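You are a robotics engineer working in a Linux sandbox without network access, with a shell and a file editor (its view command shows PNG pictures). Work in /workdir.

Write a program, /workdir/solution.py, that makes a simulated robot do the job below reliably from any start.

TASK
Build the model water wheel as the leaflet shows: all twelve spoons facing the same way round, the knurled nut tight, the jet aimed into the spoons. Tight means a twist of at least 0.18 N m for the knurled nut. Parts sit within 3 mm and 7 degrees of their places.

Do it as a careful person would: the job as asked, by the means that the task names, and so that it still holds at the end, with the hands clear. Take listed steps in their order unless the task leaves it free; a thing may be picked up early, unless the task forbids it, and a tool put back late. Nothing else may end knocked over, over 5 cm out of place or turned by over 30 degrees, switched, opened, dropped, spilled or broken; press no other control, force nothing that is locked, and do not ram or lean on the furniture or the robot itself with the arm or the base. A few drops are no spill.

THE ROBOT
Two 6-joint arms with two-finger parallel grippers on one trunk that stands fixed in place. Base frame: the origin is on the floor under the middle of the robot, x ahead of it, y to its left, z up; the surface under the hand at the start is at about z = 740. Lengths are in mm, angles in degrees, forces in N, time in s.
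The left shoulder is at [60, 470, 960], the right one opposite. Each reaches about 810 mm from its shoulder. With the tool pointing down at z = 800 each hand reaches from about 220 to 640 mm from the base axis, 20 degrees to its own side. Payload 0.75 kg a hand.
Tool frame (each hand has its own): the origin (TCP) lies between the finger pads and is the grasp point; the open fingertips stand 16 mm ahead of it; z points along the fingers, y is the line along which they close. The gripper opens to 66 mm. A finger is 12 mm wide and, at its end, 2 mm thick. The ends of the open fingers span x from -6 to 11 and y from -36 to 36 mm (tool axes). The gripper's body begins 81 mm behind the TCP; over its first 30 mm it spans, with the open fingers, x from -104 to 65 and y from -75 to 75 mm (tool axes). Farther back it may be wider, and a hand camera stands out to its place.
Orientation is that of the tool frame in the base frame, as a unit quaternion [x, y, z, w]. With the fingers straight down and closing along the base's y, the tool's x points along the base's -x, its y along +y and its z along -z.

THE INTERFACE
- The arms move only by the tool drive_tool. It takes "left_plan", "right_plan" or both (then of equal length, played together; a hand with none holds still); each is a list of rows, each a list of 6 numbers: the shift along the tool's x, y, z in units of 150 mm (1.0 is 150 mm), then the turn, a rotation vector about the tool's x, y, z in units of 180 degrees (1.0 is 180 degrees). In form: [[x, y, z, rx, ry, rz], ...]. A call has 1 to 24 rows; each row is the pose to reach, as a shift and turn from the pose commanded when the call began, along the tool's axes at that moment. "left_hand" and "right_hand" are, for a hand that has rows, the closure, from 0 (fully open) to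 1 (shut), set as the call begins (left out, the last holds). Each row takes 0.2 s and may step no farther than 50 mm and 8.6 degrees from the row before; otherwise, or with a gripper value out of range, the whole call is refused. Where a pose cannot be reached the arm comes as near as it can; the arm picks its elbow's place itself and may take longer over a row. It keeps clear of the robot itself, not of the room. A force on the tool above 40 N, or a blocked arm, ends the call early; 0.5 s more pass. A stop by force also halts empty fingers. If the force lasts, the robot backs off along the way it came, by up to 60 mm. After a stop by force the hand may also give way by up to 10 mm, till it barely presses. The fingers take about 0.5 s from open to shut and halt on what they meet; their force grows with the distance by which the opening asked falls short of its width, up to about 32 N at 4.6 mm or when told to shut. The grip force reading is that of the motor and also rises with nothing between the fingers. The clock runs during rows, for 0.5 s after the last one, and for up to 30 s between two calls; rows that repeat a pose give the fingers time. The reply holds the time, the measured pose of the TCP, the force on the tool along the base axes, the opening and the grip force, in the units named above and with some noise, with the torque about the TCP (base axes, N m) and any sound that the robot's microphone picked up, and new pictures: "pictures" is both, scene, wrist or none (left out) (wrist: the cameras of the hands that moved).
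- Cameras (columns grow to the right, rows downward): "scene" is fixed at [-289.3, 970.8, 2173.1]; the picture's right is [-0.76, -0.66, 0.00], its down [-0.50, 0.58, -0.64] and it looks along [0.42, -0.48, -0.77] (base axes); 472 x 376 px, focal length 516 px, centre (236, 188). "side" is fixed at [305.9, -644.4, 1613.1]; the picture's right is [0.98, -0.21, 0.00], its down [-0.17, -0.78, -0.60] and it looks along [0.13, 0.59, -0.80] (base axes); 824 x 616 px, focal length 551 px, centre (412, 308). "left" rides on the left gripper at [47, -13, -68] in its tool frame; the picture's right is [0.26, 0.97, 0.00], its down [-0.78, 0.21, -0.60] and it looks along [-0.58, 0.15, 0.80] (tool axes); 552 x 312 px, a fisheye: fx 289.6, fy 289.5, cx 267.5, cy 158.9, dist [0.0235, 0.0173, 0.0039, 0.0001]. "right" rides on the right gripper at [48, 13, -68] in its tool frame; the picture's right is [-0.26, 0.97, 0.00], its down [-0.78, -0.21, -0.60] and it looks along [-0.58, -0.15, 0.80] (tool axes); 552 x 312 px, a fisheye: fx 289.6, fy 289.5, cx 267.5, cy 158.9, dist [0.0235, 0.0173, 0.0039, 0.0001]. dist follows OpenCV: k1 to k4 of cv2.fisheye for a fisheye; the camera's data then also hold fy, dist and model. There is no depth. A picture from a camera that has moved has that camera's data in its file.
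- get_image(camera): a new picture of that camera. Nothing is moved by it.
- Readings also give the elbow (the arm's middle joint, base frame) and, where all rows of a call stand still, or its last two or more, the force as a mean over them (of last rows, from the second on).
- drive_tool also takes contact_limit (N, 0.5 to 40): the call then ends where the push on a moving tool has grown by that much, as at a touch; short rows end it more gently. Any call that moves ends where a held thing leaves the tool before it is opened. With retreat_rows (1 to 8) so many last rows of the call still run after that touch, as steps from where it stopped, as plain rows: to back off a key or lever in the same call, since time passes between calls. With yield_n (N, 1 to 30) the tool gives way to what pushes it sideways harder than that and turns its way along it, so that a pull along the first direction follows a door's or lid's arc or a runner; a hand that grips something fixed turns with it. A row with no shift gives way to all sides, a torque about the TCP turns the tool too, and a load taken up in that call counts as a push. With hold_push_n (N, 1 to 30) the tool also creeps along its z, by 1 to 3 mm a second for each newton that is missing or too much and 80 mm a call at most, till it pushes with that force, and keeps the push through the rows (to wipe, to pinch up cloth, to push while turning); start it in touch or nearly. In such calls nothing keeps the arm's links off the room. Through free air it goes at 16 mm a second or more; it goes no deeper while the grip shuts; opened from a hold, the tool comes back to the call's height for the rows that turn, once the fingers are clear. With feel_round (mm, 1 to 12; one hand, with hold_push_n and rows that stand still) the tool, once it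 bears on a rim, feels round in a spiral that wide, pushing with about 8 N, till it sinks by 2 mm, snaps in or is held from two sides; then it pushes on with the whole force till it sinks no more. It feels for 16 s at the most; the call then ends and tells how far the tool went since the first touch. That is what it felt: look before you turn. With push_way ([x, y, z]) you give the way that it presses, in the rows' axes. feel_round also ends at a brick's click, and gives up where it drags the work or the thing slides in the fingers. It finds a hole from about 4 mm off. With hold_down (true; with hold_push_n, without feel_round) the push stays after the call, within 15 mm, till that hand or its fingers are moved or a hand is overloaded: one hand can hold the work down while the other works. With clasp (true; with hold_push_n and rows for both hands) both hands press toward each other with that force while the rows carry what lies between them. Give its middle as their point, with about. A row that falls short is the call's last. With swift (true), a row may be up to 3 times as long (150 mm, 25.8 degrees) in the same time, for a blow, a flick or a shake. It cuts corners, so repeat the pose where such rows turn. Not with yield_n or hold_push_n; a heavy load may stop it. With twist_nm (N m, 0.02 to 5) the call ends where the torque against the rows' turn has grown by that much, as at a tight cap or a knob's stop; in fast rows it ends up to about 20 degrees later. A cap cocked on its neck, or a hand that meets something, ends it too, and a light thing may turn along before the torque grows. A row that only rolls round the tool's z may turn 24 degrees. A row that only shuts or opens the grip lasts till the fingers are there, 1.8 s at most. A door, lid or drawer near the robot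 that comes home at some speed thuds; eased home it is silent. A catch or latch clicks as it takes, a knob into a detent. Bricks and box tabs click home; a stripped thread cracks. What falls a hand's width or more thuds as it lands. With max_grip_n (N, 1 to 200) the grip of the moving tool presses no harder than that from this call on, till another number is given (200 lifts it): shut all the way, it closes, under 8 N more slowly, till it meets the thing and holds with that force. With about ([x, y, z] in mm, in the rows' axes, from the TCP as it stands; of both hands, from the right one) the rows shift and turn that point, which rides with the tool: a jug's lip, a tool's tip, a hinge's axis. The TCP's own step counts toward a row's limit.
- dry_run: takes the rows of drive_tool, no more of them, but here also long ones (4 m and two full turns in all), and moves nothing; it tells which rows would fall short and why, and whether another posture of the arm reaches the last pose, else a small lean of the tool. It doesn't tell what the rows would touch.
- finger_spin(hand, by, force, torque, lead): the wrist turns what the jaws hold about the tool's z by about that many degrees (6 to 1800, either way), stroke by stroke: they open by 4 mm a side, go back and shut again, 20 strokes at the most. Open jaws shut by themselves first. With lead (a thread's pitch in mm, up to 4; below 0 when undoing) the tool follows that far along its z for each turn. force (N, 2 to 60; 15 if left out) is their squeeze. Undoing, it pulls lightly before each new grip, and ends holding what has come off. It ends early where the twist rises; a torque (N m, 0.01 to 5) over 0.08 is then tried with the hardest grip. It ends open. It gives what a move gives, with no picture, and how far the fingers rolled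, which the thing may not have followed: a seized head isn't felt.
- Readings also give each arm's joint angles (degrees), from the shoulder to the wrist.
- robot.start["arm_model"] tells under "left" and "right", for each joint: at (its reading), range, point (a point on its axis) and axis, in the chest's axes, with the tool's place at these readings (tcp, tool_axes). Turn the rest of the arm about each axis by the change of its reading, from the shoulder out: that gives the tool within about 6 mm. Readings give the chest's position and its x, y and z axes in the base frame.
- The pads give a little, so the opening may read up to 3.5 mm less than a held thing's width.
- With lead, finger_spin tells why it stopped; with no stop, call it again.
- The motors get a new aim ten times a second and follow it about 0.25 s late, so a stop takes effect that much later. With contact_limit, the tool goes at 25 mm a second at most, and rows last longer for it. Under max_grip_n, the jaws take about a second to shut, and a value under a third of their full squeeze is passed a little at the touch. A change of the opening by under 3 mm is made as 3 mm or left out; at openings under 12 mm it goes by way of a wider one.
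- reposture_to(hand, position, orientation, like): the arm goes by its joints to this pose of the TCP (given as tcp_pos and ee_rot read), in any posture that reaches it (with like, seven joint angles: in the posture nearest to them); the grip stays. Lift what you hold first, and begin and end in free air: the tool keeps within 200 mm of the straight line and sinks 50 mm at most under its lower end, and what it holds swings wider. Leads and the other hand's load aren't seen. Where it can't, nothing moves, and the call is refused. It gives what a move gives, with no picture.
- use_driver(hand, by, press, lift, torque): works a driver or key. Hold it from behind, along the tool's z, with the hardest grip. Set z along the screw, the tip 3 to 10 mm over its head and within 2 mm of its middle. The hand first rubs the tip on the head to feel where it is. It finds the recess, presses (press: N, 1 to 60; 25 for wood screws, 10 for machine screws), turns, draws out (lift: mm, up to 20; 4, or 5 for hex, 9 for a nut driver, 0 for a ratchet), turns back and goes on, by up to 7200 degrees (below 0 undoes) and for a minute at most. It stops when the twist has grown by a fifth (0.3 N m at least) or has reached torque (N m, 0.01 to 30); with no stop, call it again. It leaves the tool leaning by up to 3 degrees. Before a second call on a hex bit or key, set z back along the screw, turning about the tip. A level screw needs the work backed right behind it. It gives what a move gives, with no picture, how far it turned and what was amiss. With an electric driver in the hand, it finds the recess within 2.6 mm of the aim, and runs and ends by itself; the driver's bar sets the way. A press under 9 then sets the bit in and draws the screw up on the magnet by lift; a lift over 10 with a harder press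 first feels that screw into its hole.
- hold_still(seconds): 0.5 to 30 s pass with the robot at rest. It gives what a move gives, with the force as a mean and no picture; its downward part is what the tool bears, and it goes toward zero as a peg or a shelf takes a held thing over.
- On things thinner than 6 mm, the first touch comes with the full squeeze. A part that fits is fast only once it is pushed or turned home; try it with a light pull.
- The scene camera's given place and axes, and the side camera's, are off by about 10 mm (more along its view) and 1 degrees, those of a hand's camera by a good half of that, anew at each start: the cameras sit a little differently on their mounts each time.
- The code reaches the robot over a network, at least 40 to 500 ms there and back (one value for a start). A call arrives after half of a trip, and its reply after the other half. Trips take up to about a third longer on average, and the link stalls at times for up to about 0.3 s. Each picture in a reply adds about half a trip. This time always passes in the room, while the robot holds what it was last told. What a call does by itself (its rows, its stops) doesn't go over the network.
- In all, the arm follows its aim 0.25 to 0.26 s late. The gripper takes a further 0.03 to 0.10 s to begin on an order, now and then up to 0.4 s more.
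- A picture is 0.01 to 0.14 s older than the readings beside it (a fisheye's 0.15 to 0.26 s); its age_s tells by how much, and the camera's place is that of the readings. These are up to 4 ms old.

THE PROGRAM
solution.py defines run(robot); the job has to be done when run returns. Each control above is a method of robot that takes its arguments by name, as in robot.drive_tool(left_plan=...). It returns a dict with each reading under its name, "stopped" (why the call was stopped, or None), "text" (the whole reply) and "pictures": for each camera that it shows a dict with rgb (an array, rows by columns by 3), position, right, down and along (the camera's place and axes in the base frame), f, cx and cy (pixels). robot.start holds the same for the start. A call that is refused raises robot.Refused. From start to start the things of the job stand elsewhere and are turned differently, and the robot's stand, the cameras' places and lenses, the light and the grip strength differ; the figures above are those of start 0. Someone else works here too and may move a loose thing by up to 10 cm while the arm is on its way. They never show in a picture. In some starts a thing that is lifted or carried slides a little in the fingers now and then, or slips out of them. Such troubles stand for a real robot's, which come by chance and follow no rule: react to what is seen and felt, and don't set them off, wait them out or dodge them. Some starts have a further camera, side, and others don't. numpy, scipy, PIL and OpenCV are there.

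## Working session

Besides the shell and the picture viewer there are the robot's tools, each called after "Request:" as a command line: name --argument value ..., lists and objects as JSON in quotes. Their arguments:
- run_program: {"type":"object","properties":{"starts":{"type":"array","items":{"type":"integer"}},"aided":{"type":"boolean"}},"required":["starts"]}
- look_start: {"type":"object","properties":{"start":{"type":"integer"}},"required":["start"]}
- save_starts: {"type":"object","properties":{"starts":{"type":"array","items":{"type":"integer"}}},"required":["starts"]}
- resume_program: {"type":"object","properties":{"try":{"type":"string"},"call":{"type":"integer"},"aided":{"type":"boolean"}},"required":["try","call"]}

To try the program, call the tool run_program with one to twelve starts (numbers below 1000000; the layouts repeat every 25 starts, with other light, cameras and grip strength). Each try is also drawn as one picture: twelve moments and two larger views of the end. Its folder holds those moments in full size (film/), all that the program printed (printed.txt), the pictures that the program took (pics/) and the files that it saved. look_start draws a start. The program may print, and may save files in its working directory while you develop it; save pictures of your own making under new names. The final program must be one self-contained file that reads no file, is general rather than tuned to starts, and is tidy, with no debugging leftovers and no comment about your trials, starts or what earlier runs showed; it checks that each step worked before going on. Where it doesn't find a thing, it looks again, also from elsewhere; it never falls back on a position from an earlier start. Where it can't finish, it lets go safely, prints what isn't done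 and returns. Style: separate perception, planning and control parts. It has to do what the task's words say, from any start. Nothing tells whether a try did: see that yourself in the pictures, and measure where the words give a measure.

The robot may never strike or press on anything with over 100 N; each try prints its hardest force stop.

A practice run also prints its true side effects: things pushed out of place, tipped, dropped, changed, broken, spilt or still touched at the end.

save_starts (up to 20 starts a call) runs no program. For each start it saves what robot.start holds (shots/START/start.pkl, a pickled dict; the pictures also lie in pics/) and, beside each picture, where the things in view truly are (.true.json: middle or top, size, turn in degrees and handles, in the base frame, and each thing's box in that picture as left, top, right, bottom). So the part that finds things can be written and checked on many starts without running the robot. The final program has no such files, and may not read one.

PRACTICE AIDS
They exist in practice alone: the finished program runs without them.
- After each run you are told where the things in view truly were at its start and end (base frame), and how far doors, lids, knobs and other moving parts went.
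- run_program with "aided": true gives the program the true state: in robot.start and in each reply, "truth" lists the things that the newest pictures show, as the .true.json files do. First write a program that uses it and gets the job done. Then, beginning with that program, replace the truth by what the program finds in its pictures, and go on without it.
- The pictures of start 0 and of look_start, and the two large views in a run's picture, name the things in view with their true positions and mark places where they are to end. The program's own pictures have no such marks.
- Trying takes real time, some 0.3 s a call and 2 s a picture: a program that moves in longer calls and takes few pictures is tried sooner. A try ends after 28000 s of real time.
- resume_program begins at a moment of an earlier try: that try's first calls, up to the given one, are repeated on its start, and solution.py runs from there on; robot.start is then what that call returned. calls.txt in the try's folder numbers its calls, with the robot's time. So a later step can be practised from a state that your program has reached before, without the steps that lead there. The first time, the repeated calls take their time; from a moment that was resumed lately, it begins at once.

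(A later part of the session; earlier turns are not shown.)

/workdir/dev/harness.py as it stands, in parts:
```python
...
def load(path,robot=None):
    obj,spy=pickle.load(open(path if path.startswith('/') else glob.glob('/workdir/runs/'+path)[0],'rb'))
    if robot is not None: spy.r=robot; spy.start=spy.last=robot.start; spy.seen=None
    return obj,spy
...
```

View /workdir/v/a.png

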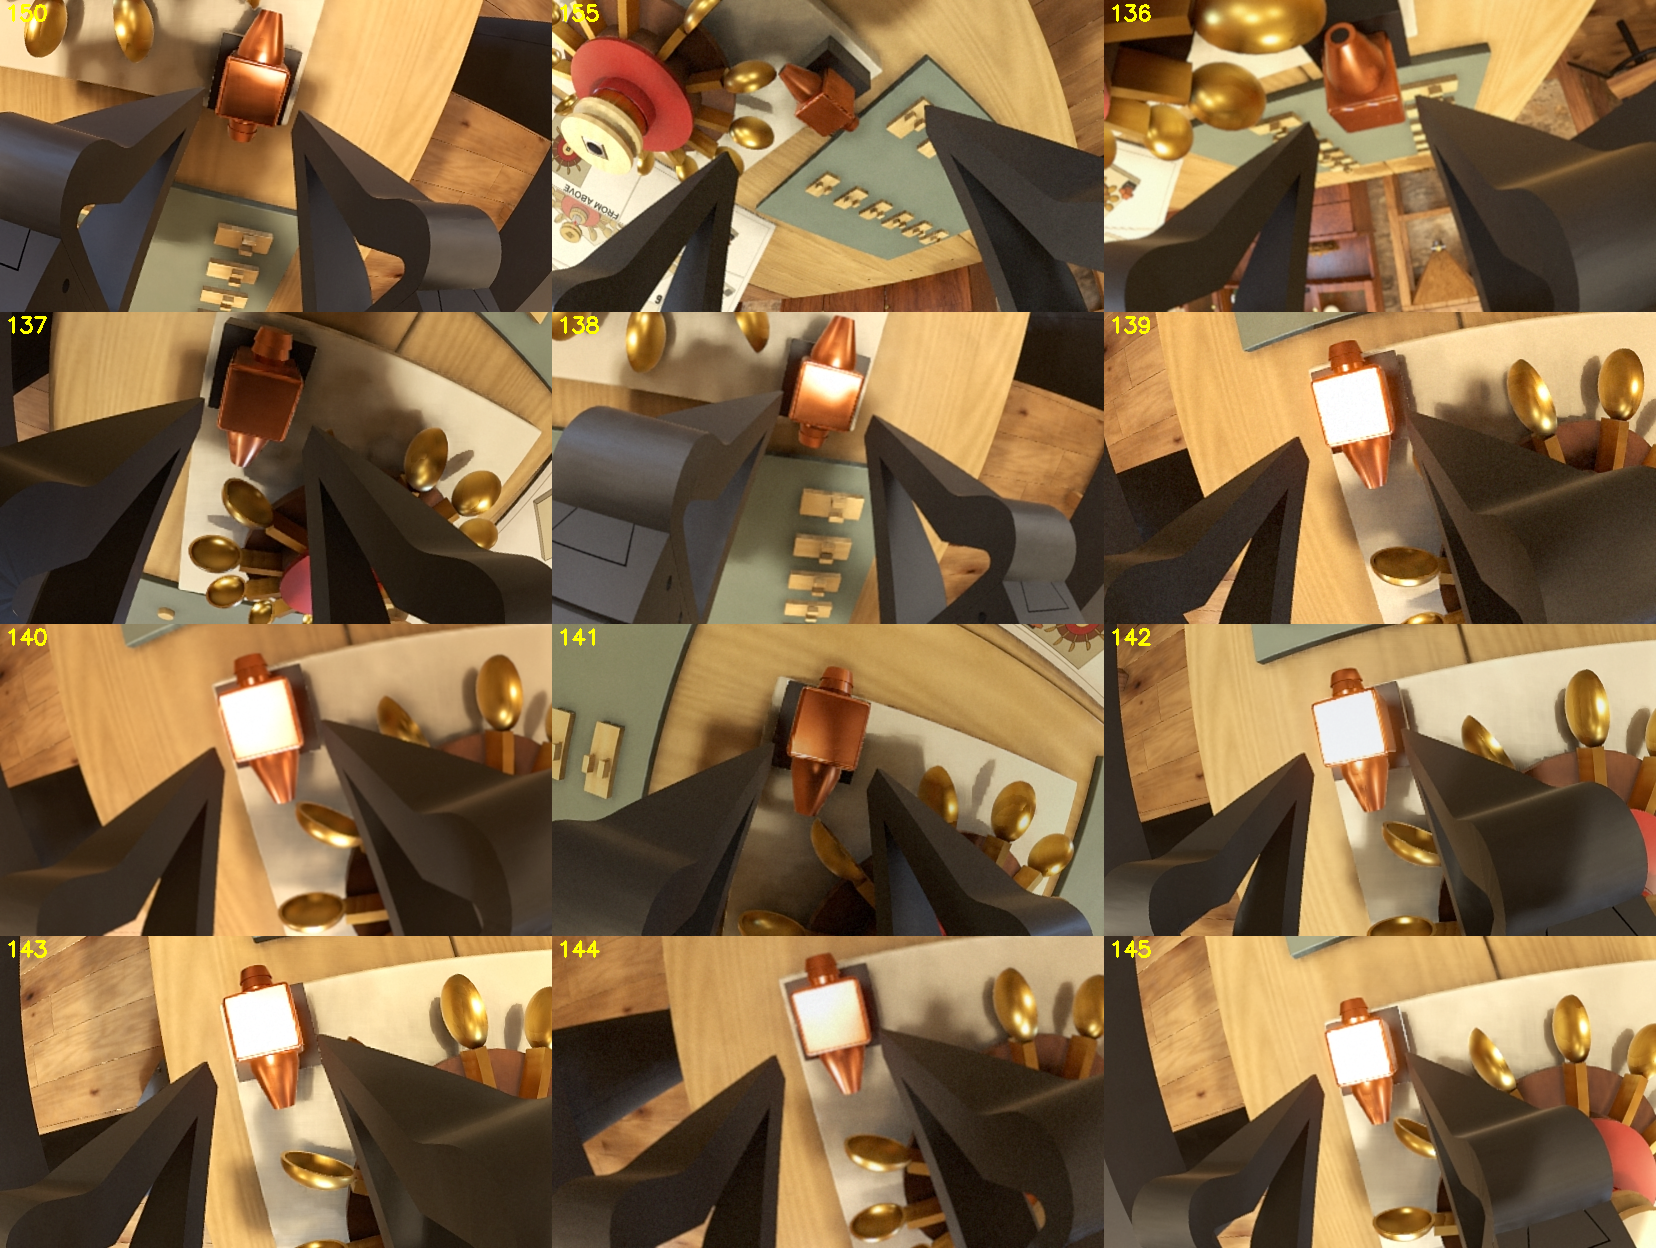

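View /workdir/v/b.png

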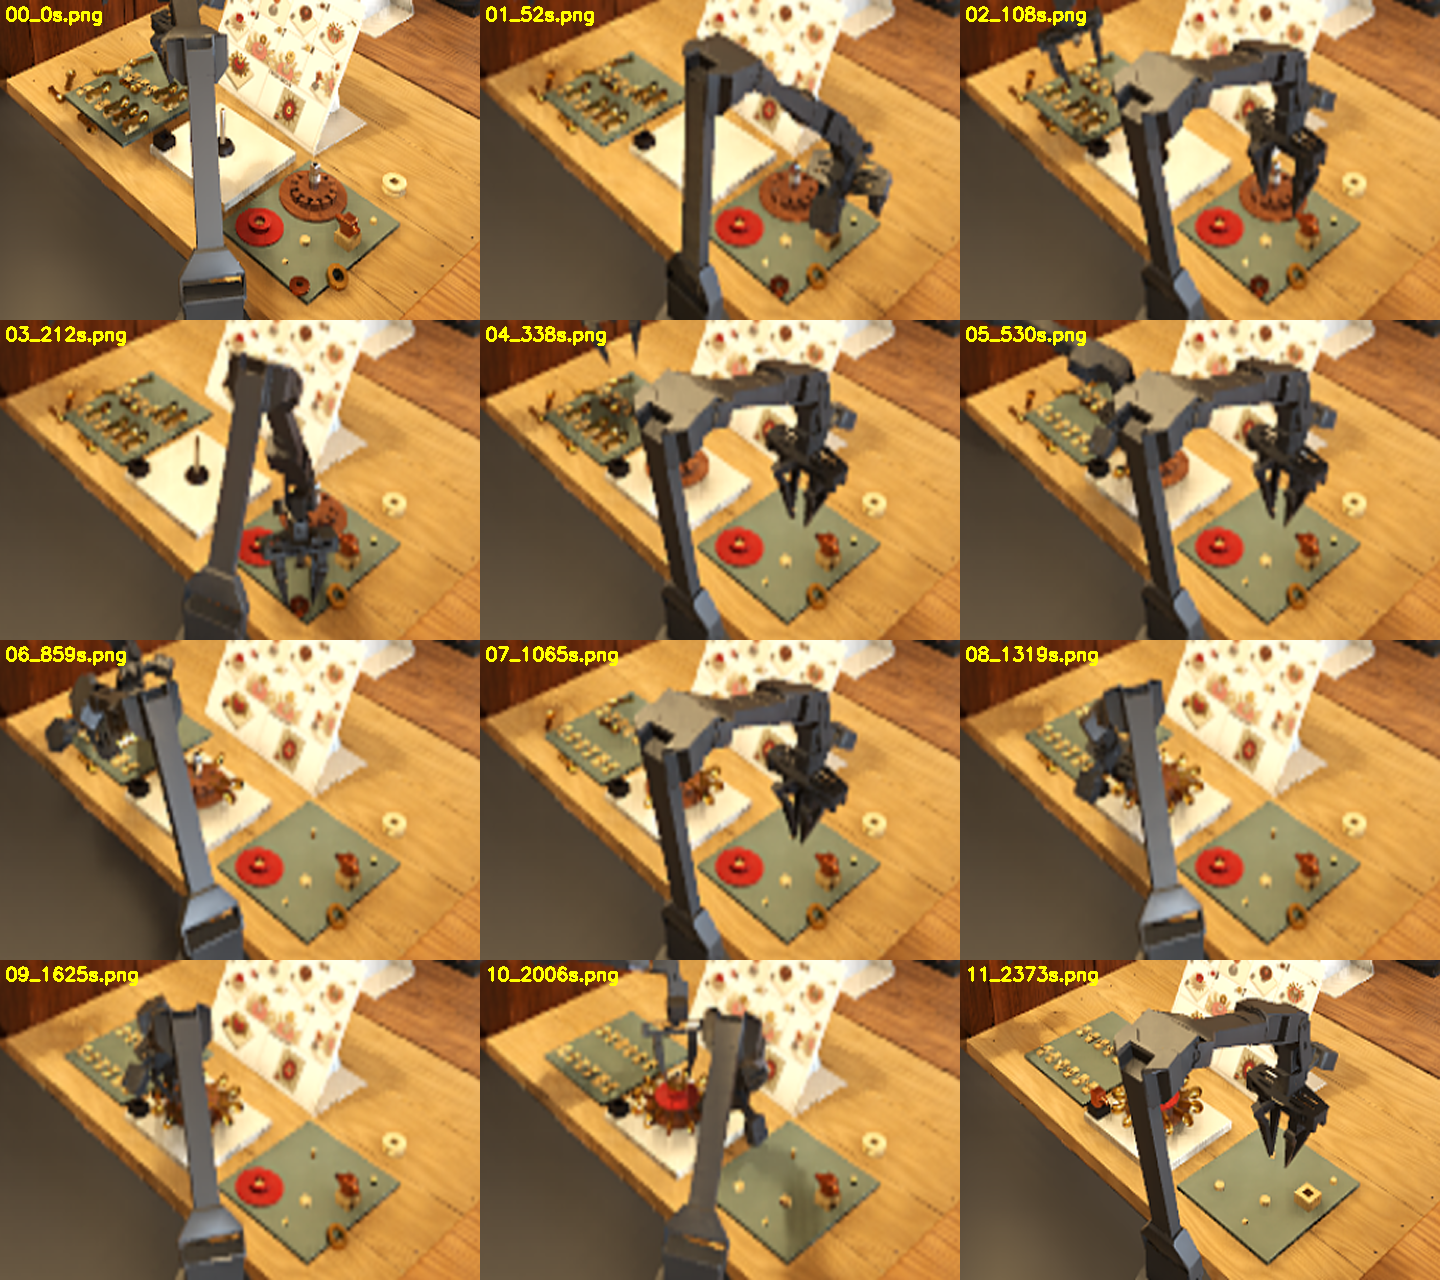

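```bash
cd /workdir; export OMP_NUM_THREADS=1 OPENBLAS_NUM_THREADS=1; python3 - <<'E'
import json,glob,numpy as np,cv2
for f in sorted(glob.glob('runs/040_start143/pics/0[0-4]*_[lr]*.json')):
    if 'true' in f: continue
    d=json.load(open(f)); print(f.split('/')[-1], np.round(d['position']), end=' | ')
print()
D={
150:((517,10,52),[(575,-34,-38),(450,-18,-157),(584,38,23),(445,20,172),(459,55,142),(527,83,82),(489,78,112),(473,-48,-128),(508,-62,-97),(589,1,-8),(545,-57,-68),(561,68,52)]),
155:((464,-40,22),[(521,-85,-39),(491,-107,-69),(420,-97,-128),(392,-29,171),(397,-67,-158),(407,5,142),(455,-112,-98),(536,-50,-9),(437,28,112),(532,-13,22),(474,33,83),(510,17,51)]),
136:((526,3,120),[(589,-34,-31),(599,3,-1),(562,-60,-62),(463,40,148),(453,4,179),(527,-70,-88),(489,-60,-121),(463,-33,-151),(526,76,89),(590,39,29),(563,66,59),(490,66,119)]),
137:((420,5,101),[(491,19,12),(489,-18,-18),(443,74,71),(468,-50,-48),(404,76,104),(474,53,42),(366,-44,-138),(435,-67,-79),(351,28,161),(372,59,132),(397,-64,-109),(349,-10,-168)]),
138:((508,15,30),[(445,51,149),(435,14,180),(472,-49,-121),(572,-21,-30),(510,-58,-88),(545,-48,-60),(571,51,30),(581,15,0),(544,78,60),(508,87,90),(445,-22,-150),(471,77,120)]),
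139:((467,-23,-15),[(519,-74,-45),(519,29,45),(397,-42,-165),(449,-93,-105),(397,-4,165),(416,-74,-135),(538,-4,15),(485,48,77),(416,29,135),(448,47,105),(538,-42,-15),(486,-93,-75)]),
140:((472,-44,24),[(503,-111,-66),(466,-117,-96),(442,22,114),(413,-3,144),(407,-75,-156),(430,-104,-125),(539,-14,24),(480,28,84),(400,-38,174),(545,-52,-6),(532,-87,-35),(514,15,55)]),
141:((429,-56,-5),[(424,-129,-94),(501,-61,-4),(388,-116,-124),(469,5,56),(433,17,88),(489,-97,-34),(396,9,116),(461,-121,-64),(356,-51,176),(368,-15,146),(363,-87,-155),(494,-24,25)]),
142:((465,10,-2),[(529,44,28),(527,-28,-32),(392,12,177),(503,72,58),(404,49,147),(467,83,88),(463,-63,-92),(538,7,-2),(431,74,117),(401,-24,-153),(500,-54,-62),(426,-52,-123)]),
143:((453,14,6),[(380,7,-175),(394,-29,-145),(482,81,67),(423,-52,-114),(386,44,156),(409,73,126),(496,-44,-54),(525,21,5),(519,-15,-24),(512,57,36),(462,-58,-82),(444,86,97)]),
144:((505,-34,77),[(484,35,107),(489,-105,-103),(576,-51,-14),(528,-103,-71),(555,19,47),(575,-13,17),(434,-18,167),(559,-84,-44),(452,15,137),(456,-88,-132),(521,37,78),(436,-56,-163)]),
145:((431,-9,51),[(363,-35,-160),(375,37,139),(477,48,51),(405,59,109),(386,-67,-128),(359,2,171),(441,63,84),(458,-77,-67),(421,-82,-97),(489,-54,-37),(503,-19,-8),(499,18,21)])}
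for s,((x,y,t),sp) in D.items():
    sp=np.array(sp,float); k=np.round((sp[:,2]-t)/30); a=np.radians(t+30*k)
    e=np.hypot(sp[:,0]-x-72.8*np.cos(a),sp[:,1]-y-72.8*np.sin(a))
    print(s,'slots',len(set(k%12)),'worst mm',e.max().round(1),'worst deg',abs(sp[:,2]-t-30*k).max())
# the last picture of each try with the whole wheel in view, from well above
tiles=[]
for s,((x,y,t),sp) in D.items():
    best=None
    fs=sorted([f for f in glob.glob(f'runs/040_start{s}/pics/*.png') if 'left' in f or 'right' in f],key=lambda f:int(f.split('/')[-1].split('_')[0]))
    for f in fs[-45:]:
        d=json.load(open(f[:-4]+'.json')); R=np.array([d['right'],d['down'],d['along']]); p=np.array(d['position'])
        P=np.array([[x+88*np.cos(a),y+88*np.sin(a),796] for a in np.radians(range(0,360,30))]); c=(P-p)@R.T
        r=np.hypot(c[:,0],c[:,1]); th=np.arctan2(r,c[:,2]); uv=c[:,:2]/r[:,None]*th[:,None]*d['f']+[d['cx'],d['cy']]
        hidden=((uv[:,1]>135)&(abs(uv[:,0]-267)>55+(uv[:,1]-135)*0.25))|(uv[:,1]<0)|(uv[:,1]>312)|(uv[:,0]<0)|(uv[:,0]>552)
        sc=(~hidden).sum()+np.ptp(uv[:,0])/1000
        if best is None or sc>=best[0]: best=(sc,f,uv.mean(0))
    im=cv2.imread(best[1]); M=np.array([[1.7,0,260-1.7*best[2][0]],[0,1.7,220-1.7*best[2][1]]])
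    im=cv2.warpAffine(im,M,(520,440),flags=cv2.INTER_CUBIC); cv2.putText(im,f"{s} {best[1].split('/')[-1]}",(5,20),0,0.7,(0,255,255),2); tiles.append(im)
cv2.imwrite('v/a.png',np.vstack([np.hstack(tiles[i:i+3]) for i in (0,3)]))
cv2.imwrite('v/b.png',np.vstack([np.hstack(tiles[i:i+3]) for i in (6,9)]))
E
grep -n -A42 "def tighten" solution.py | tail -60
```

```text
000_left.json [ 263.  159. 1147.] | 000_right.json [ 302.  -41. 1057.] | 006_right.json [ 312. -508.  990.] | 008_right.json [ 426. -508.  989.] | 009_right.json [ 497. -420.  989.] | 011_right.json [ 489. -283.  988.] | 012_right.json [ 335. -118.  990.] | 014_right.json [ 402. -216.  990.] | 015_right.json [ 273. -282.  989.] | 017_right.json [230. -17. 990.] | 018_right.json [ 310. -110.  990.] | 020_right.json [ 396. -192.  989.] | 021_right.json [ 419. -298.  989.] | 023_right.json [ 395. -508.  989.] | 024_right.json [ 479. -484.  990.] | 026_right.json [ 560. -344.  988.] | 027_right.json [ 397. -274.  990.] | 029_right.json [404. -74. 988.] | 032_right.json [ 509. -260.  989.] | 033_right.json [ 437. -538.  990.] | 036_left.json [311. 508. 989.] | 038_left.json [426. 508. 990.] | 039_left.json [496. 420. 989.] | 041_left.json [489. 285. 989.] | 042_left.json [336. 118. 990.] | 044_left.json [402. 216. 990.] | 045_left.json [274. 282. 990.] | 047_left.json [228.  17. 988.] | 048_left.json [309. 110. 990.] | 
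150 slots 12 worst mm 1.1 worst deg 1.0
155 slots 12 worst mm 1.2 worst deg 1.0
136 slots 12 worst mm 1.0 worst deg 2.0
137 slots 12 worst mm 2.2 worst deg 3.0
138 slots 12 worst mm 2.0 worst deg 2.0
139 slots 12 worst mm 1.1 worst deg 2.0
140 slots 12 worst mm 2.0 worst deg 1.0
141 slots 12 worst mm 2.4 worst deg 3.0
142 slots 12 worst mm 0.9 worst deg 1.0
143 slots 12 worst mm 1.4 worst deg 2.0
144 slots 12 worst mm 1.8 worst deg 2.0
145 slots 12 worst mm 1.8 worst deg 3.0
2144-                     if is_near(mat) and is_near(self.scene.stand) and self.mat_shift(mat) is not None), None)
2145-
2146-    def stand_shift(self, stand):
2147-        """The shift of the stand, not far from its home, after which a hand will get at the socket; or None."""
2148-        ways = [Way(0.0, (Hold(side, grip),)) for side in OTHER for grip in grips_of(NOZZLE)]
2149-
2150-        def cost(move):
2151-            pose = shift(move) @ stand.pose
2152-            wheel = Thing(WHEEL, pose @ seat_of(HUB).poses[0])
2153-            found = self.seated(ways, NOZZLE, pose @ seat_of(NOZZLE).poses, [stand.at(pose), wheel], TIGHT_ROOM)
2154-            return found[0].cost if found else np.inf
2155-
2156-        home = self.scene.homes[stand]
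2157-        moves = [home + apply(rz(veer), [-STAND_DRAW, 0, 0]) - stand.place for veer in range(-20, 21, 10)]
2158-        moves = [move for move in moves if np.linalg.norm(move) < STAND_DRAW + 5
2159-                 and distances_to(self.scene.without(stand), apply(stand.pose, STAND.outline) + move).min() > 2]
--
2937:    def tighten(self):
2938-        """One hand holds the wheel by a spoon, and the other turns the nut till both feel the twist."""
2939-        hub, nut = self.base_for(NUT), self.scene.seated(NUT)[0]
2940-        plan = self.planner.tightening(nut)
2941-        if plan is None:
2942-            raise Trouble('the hands cannot both get at the wheel')
2943-        stroke, spoon, grip = plan
2944-        arm = self.arms[stroke.side]
2945-        self.look_at_base(arm.mate, NUT)
2946-        arm.mate.set_gap(grip.gap)
2947-        self.crew.move(arm.mate, backed(spoon.pose @ grip.pose))
2948-        self.crew.reach(arm.mate, spoon.pose @ grip.pose)
2949-        self.crew.shut(arm.mate, grip)
2950-        self.crew.check_base(hub, self.crew.inspect(arm, nut.place, 2, 130))
2951-
2952-        def tools():
2953-            return [shift(nut.place) @ rz(turn) @ stroke.grip.pose for turn in stroke.headings]
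2954-
2955-        arm.set_gap(stroke.grip.gap)
2956-        self.crew.move(arm, backed(tools()[0]))
2957-        self.crew.reach(arm, tools()[0])
2958-        gaps, sweep = [], np.ptp(stroke.headings)
2959-        for _ in range(MOST_TURNS * 360 // sweep):
2960-            idle = sweep * sum(gap < 0.8 for gap in gaps)
2961-            self.crew.shut(arm, stroke.grip, GENTLE_SQUEEZE + 3 * max(idle // 180 - 1, 0))
2962-            tight = self.turn_nut(arm, tools(), nut.place)
2963-            arm.set_gap(stroke.grip.gap)
2964-            if tight:
2965-                gaps.append(self.check_nut(nut, arm.go_straight(backed(arm.pose), pace=5, picture=True), 0))
2966-                break
2967-            gaps.append(self.check_nut(nut, arm.go_along(tools()[::-1], picture=True), PITCH * sweep / 360))
2968-        self.crew.release(arm.mate, grip.gap)
2969-        if not tight or min(gaps[-2:]) > 2:
2970-            self.twists.clear()
2971-            raise Trouble('the nut is not tight on the cover')
2972-
2973-    def turn_nut(self, arm, tools, centre):
2974-        """Makes one stroke, a little at a time, and notes the twists. It ends when the nut has clearly felt tight."""
2975-        for first in range(1, len(tools), 4):
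2976-            arm.go_along([shift(-0.7 * UP) @ tool for tool in tools[first:first + 4]], free=False)
2977-            both = arm.twist_about(centre), -arm.mate.twist_about(centre)
2978-            self.twists.append(min(np.mean(both), min(both) + 0.06))
2979-            if sum(max(twist - TIGHT_TWIST, 0) for twist in self.twists) > 0.15:
```

View /workdir/v/a.png

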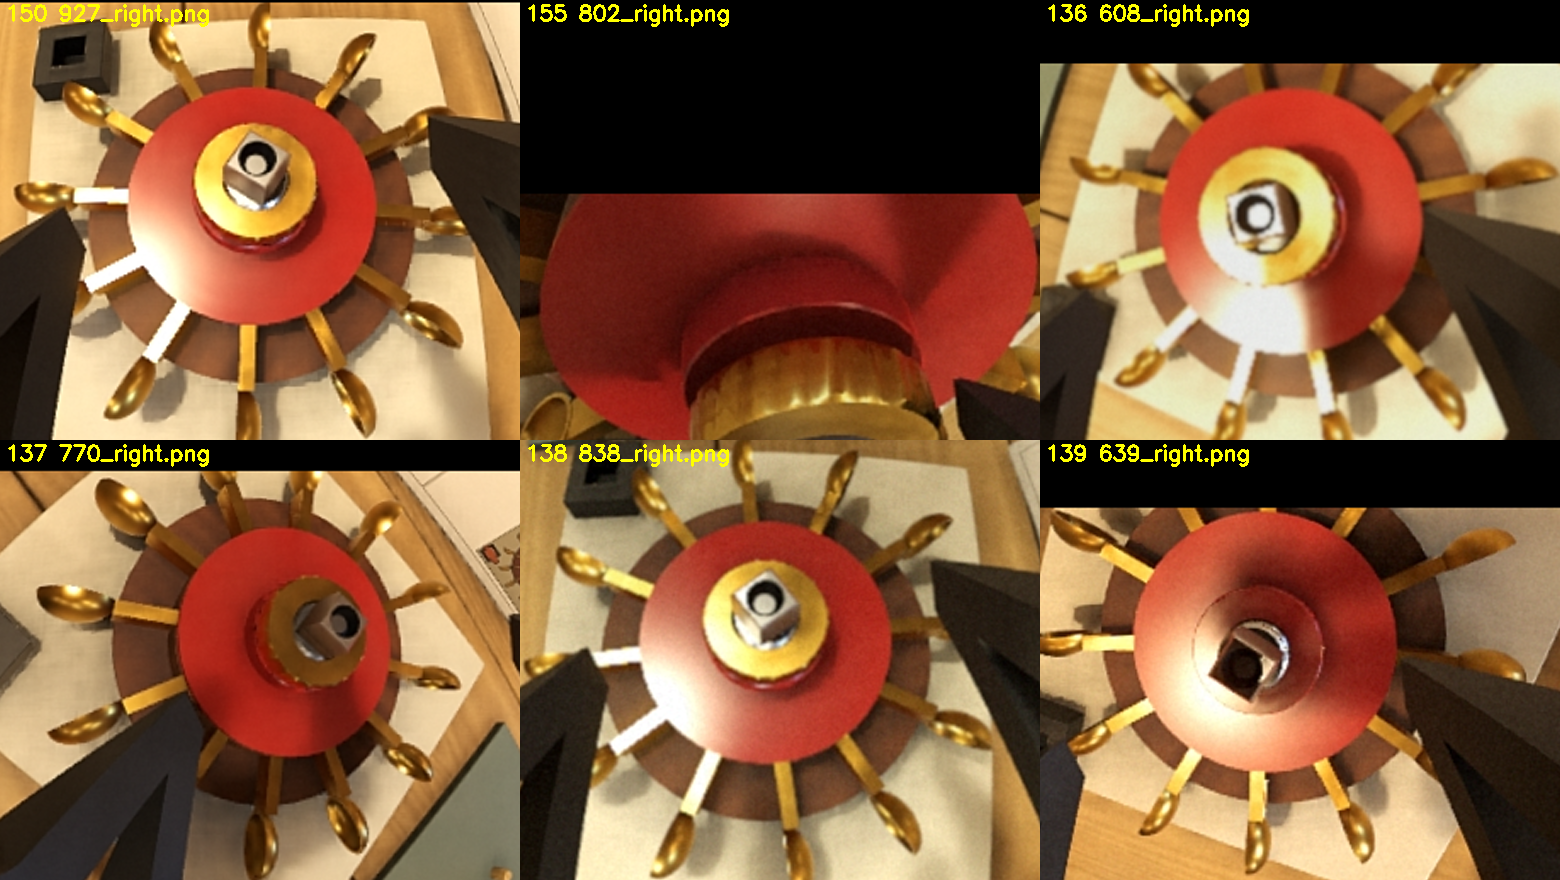

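View /workdir/v/b.png

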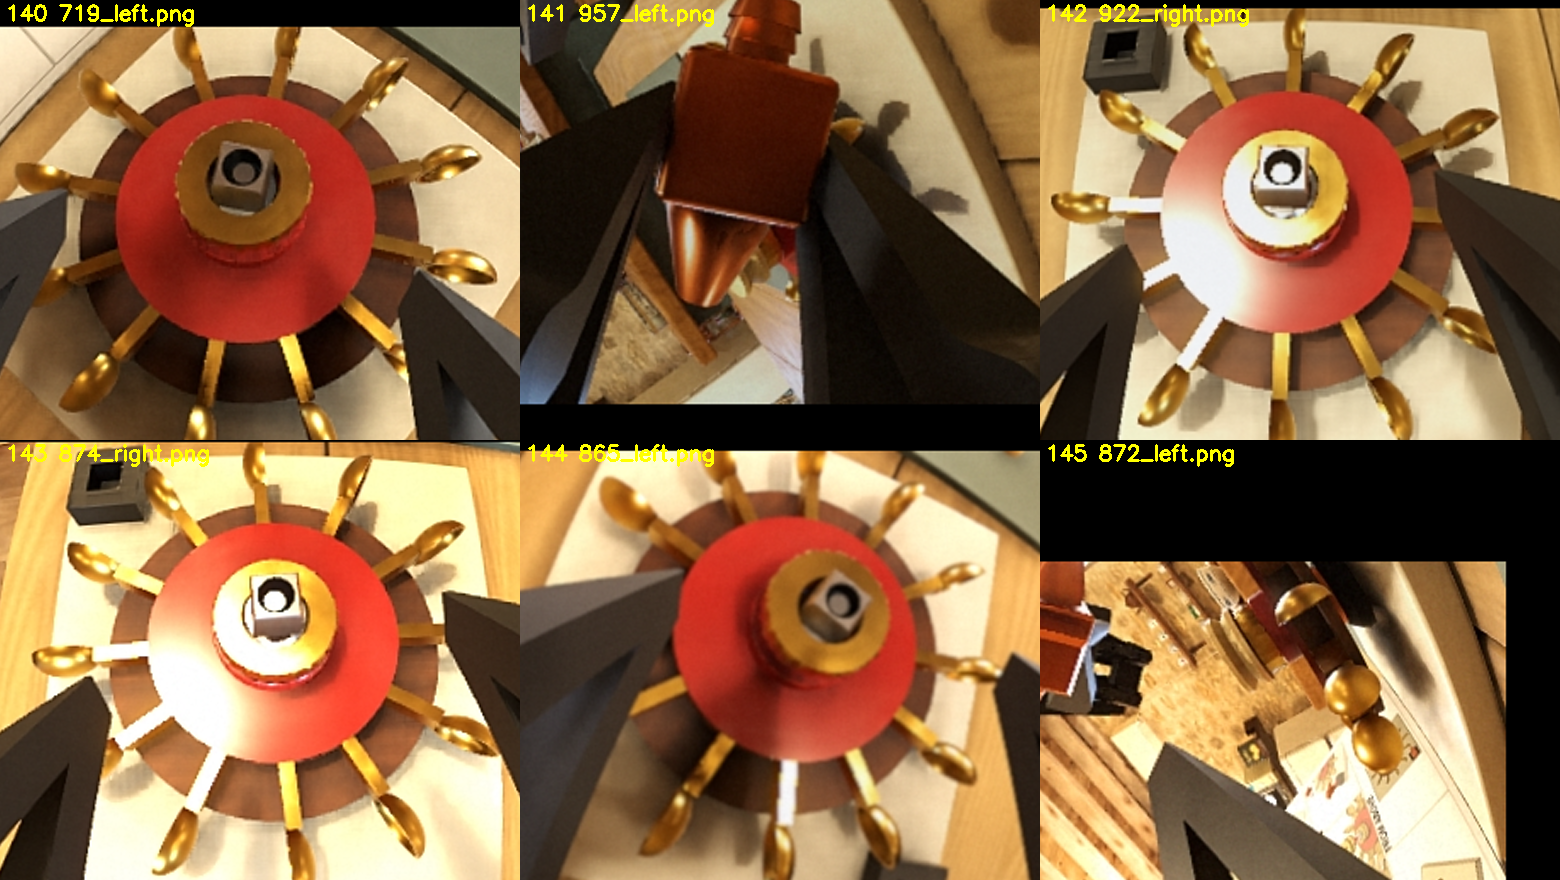

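```bash
cd /workdir; python3 - <<'E'
import json,glob,numpy as np,cv2
C={150:(517,10),155:(464,-40),136:(526,3),137:(420,5),138:(508,15),139:(467,-23),140:(472,-44),141:(429,-56),142:(465,10),143:(453,14),144:(505,-34),145:(431,-9)}
def proj(d,P):
    R=np.array([d['right'],d['down'],d['along']]); c=(np.array(P,float)-d['position'])@R.T
    r=np.hypot(c[:,0],c[:,1]); th=np.arctan2(r,c[:,2]); return c[:,:2]/r[:,None]*th[:,None]*d['f']+[d['cx'],d['cy']]
def pics(s): return sorted([f for f in glob.glob(f'runs/040_start{s}/pics/*.png') if 'left' in f or 'right' in f],key=lambda f:int(f.split('/')[-1].split('_')[0]))
def tile(f,c,z,size,s):
    im=cv2.warpAffine(cv2.imread(f),np.array([[z,0,size[0]/2-z*c[0]],[0,z,size[1]/2-z*c[1]]]),size,flags=cv2.INTER_CUBIC)
    cv2.putText(im,f"{s} {f.split('/')[-1]}",(5,20),0,0.6,(0,255,255),2); return im
rows=[]
for s in (155,141,145):
    x,y=C[s]; L=[]
    for f in pics(s)[-75:]:
        d=json.load(open(f[:-4]+'.json')); p=np.array(d['position'])
        if p[2]<925 or np.hypot(p[0]-x,p[1]-y)>110: continue
        uv=proj(d,[[x+88*np.cos(a),y+88*np.sin(a),796] for a in np.radians(range(0,360,30))])
        hid=((uv[:,1]>135)&(abs(uv[:,0]-267)>55+(uv[:,1]-135)*0.25))|(uv[:,1]<0)|(uv[:,1]>312)
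        L.append(((~hid).sum(),f,uv.mean(0)))
    L.sort(key=lambda t:-t[0]); rows.append(np.hstack([tile(f,c,1.6,(500,420),s) for _,f,c in L[:3]]))
cv2.imwrite('v/a.png',np.vstack(rows))
T=[]
for s,(x,y) in C.items():
    for f in pics(s)[::-1]:
        d=json.load(open(f[:-4]+'.json')); uv=proj(d,[[x,y,835]])[0]
        if 60<uv[0]<490 and 25<uv[1]<150 and d['position'][2]>880 and ('right' in f or s==155): break
    T.append(tile(f,uv,1.2,(380,280),s))
cv2.imwrite('v/b.png',np.vstack([np.hstack(T[i:i+4]) for i in (0,4,8)]))
E
```

```text
(no output)
```

View /workdir/v/a.png

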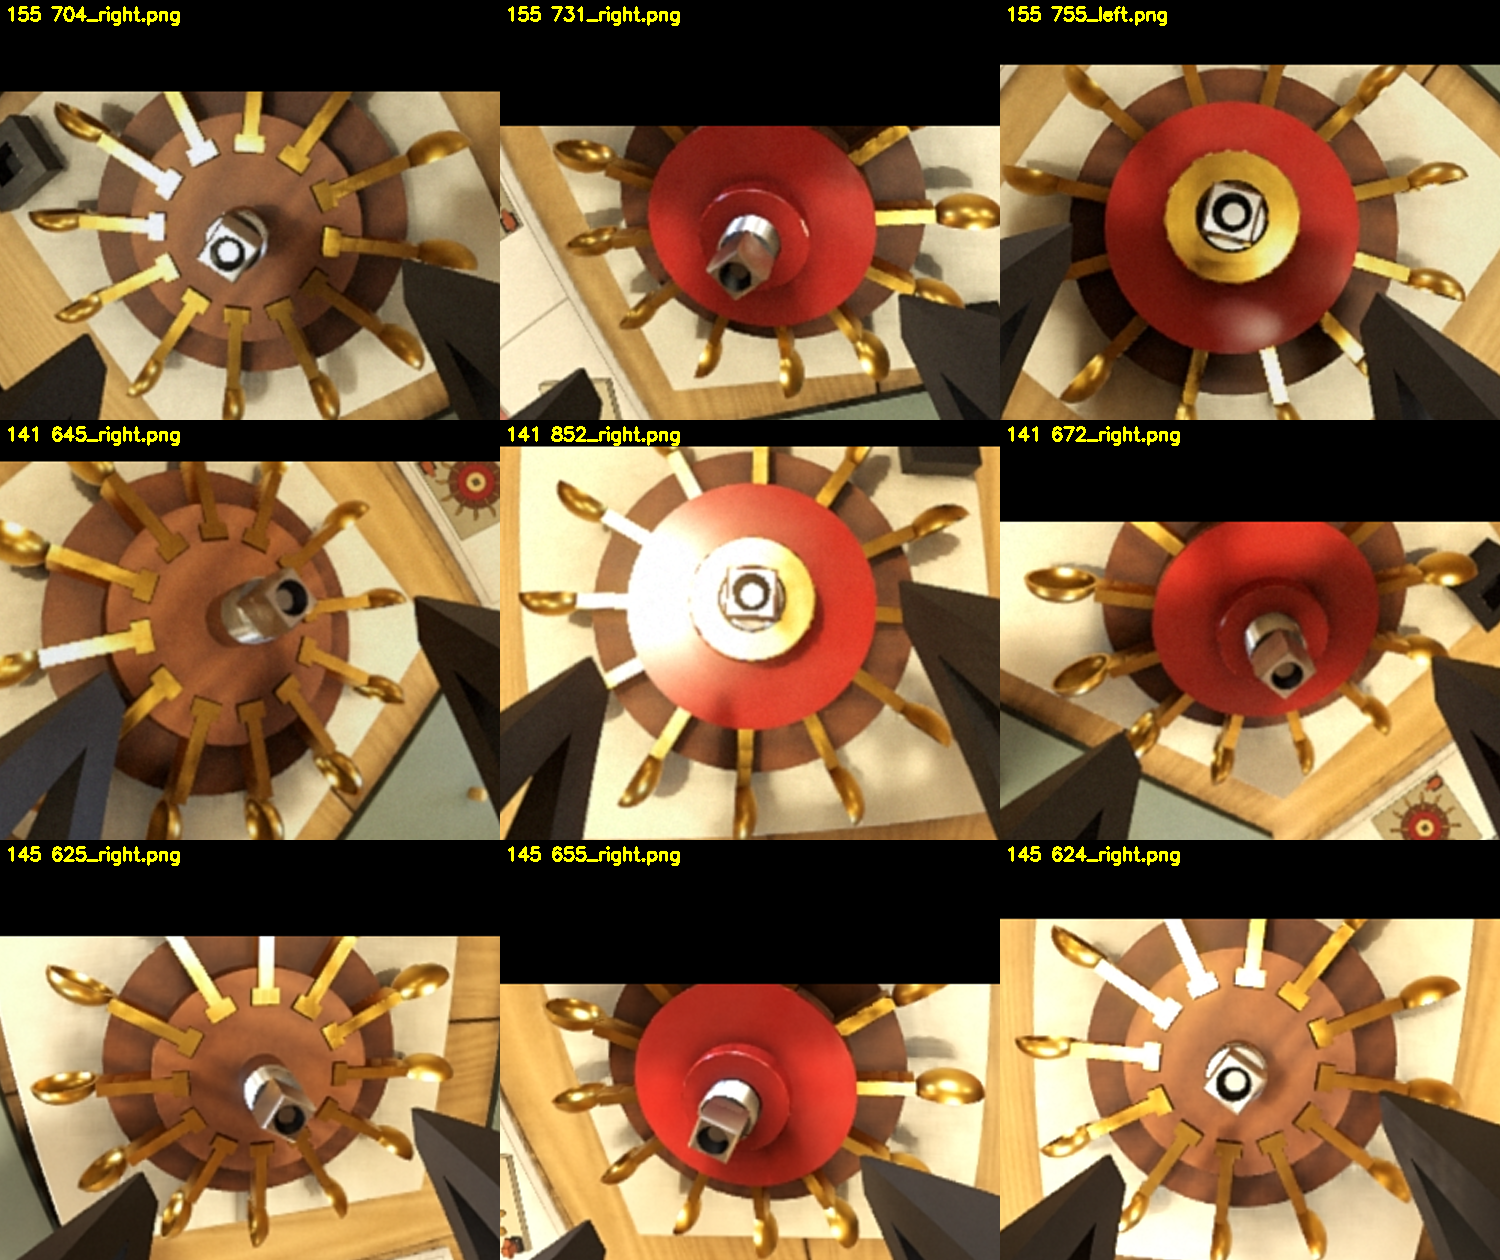

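View /workdir/v/b.png

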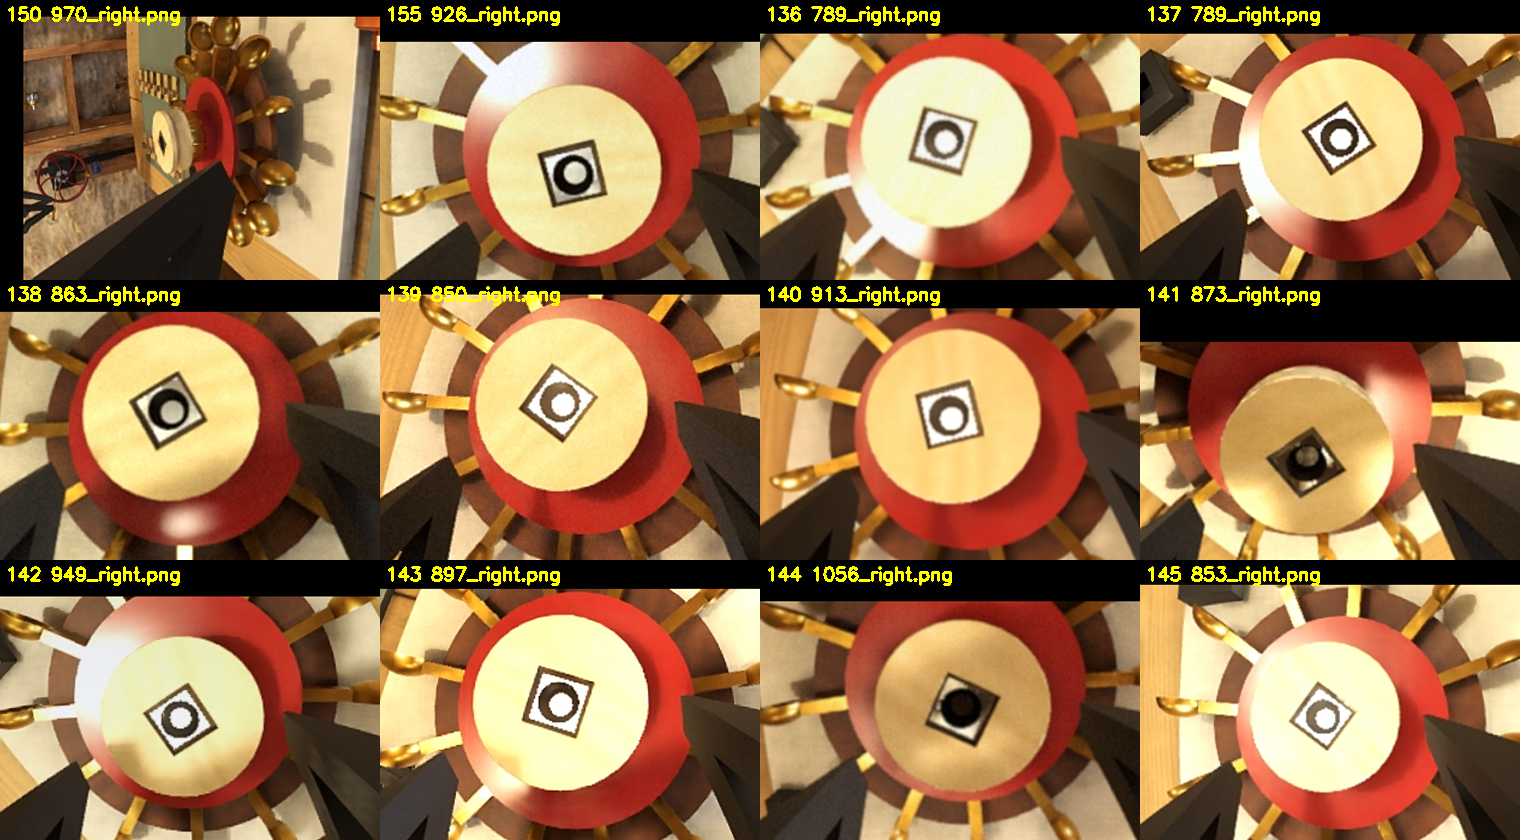

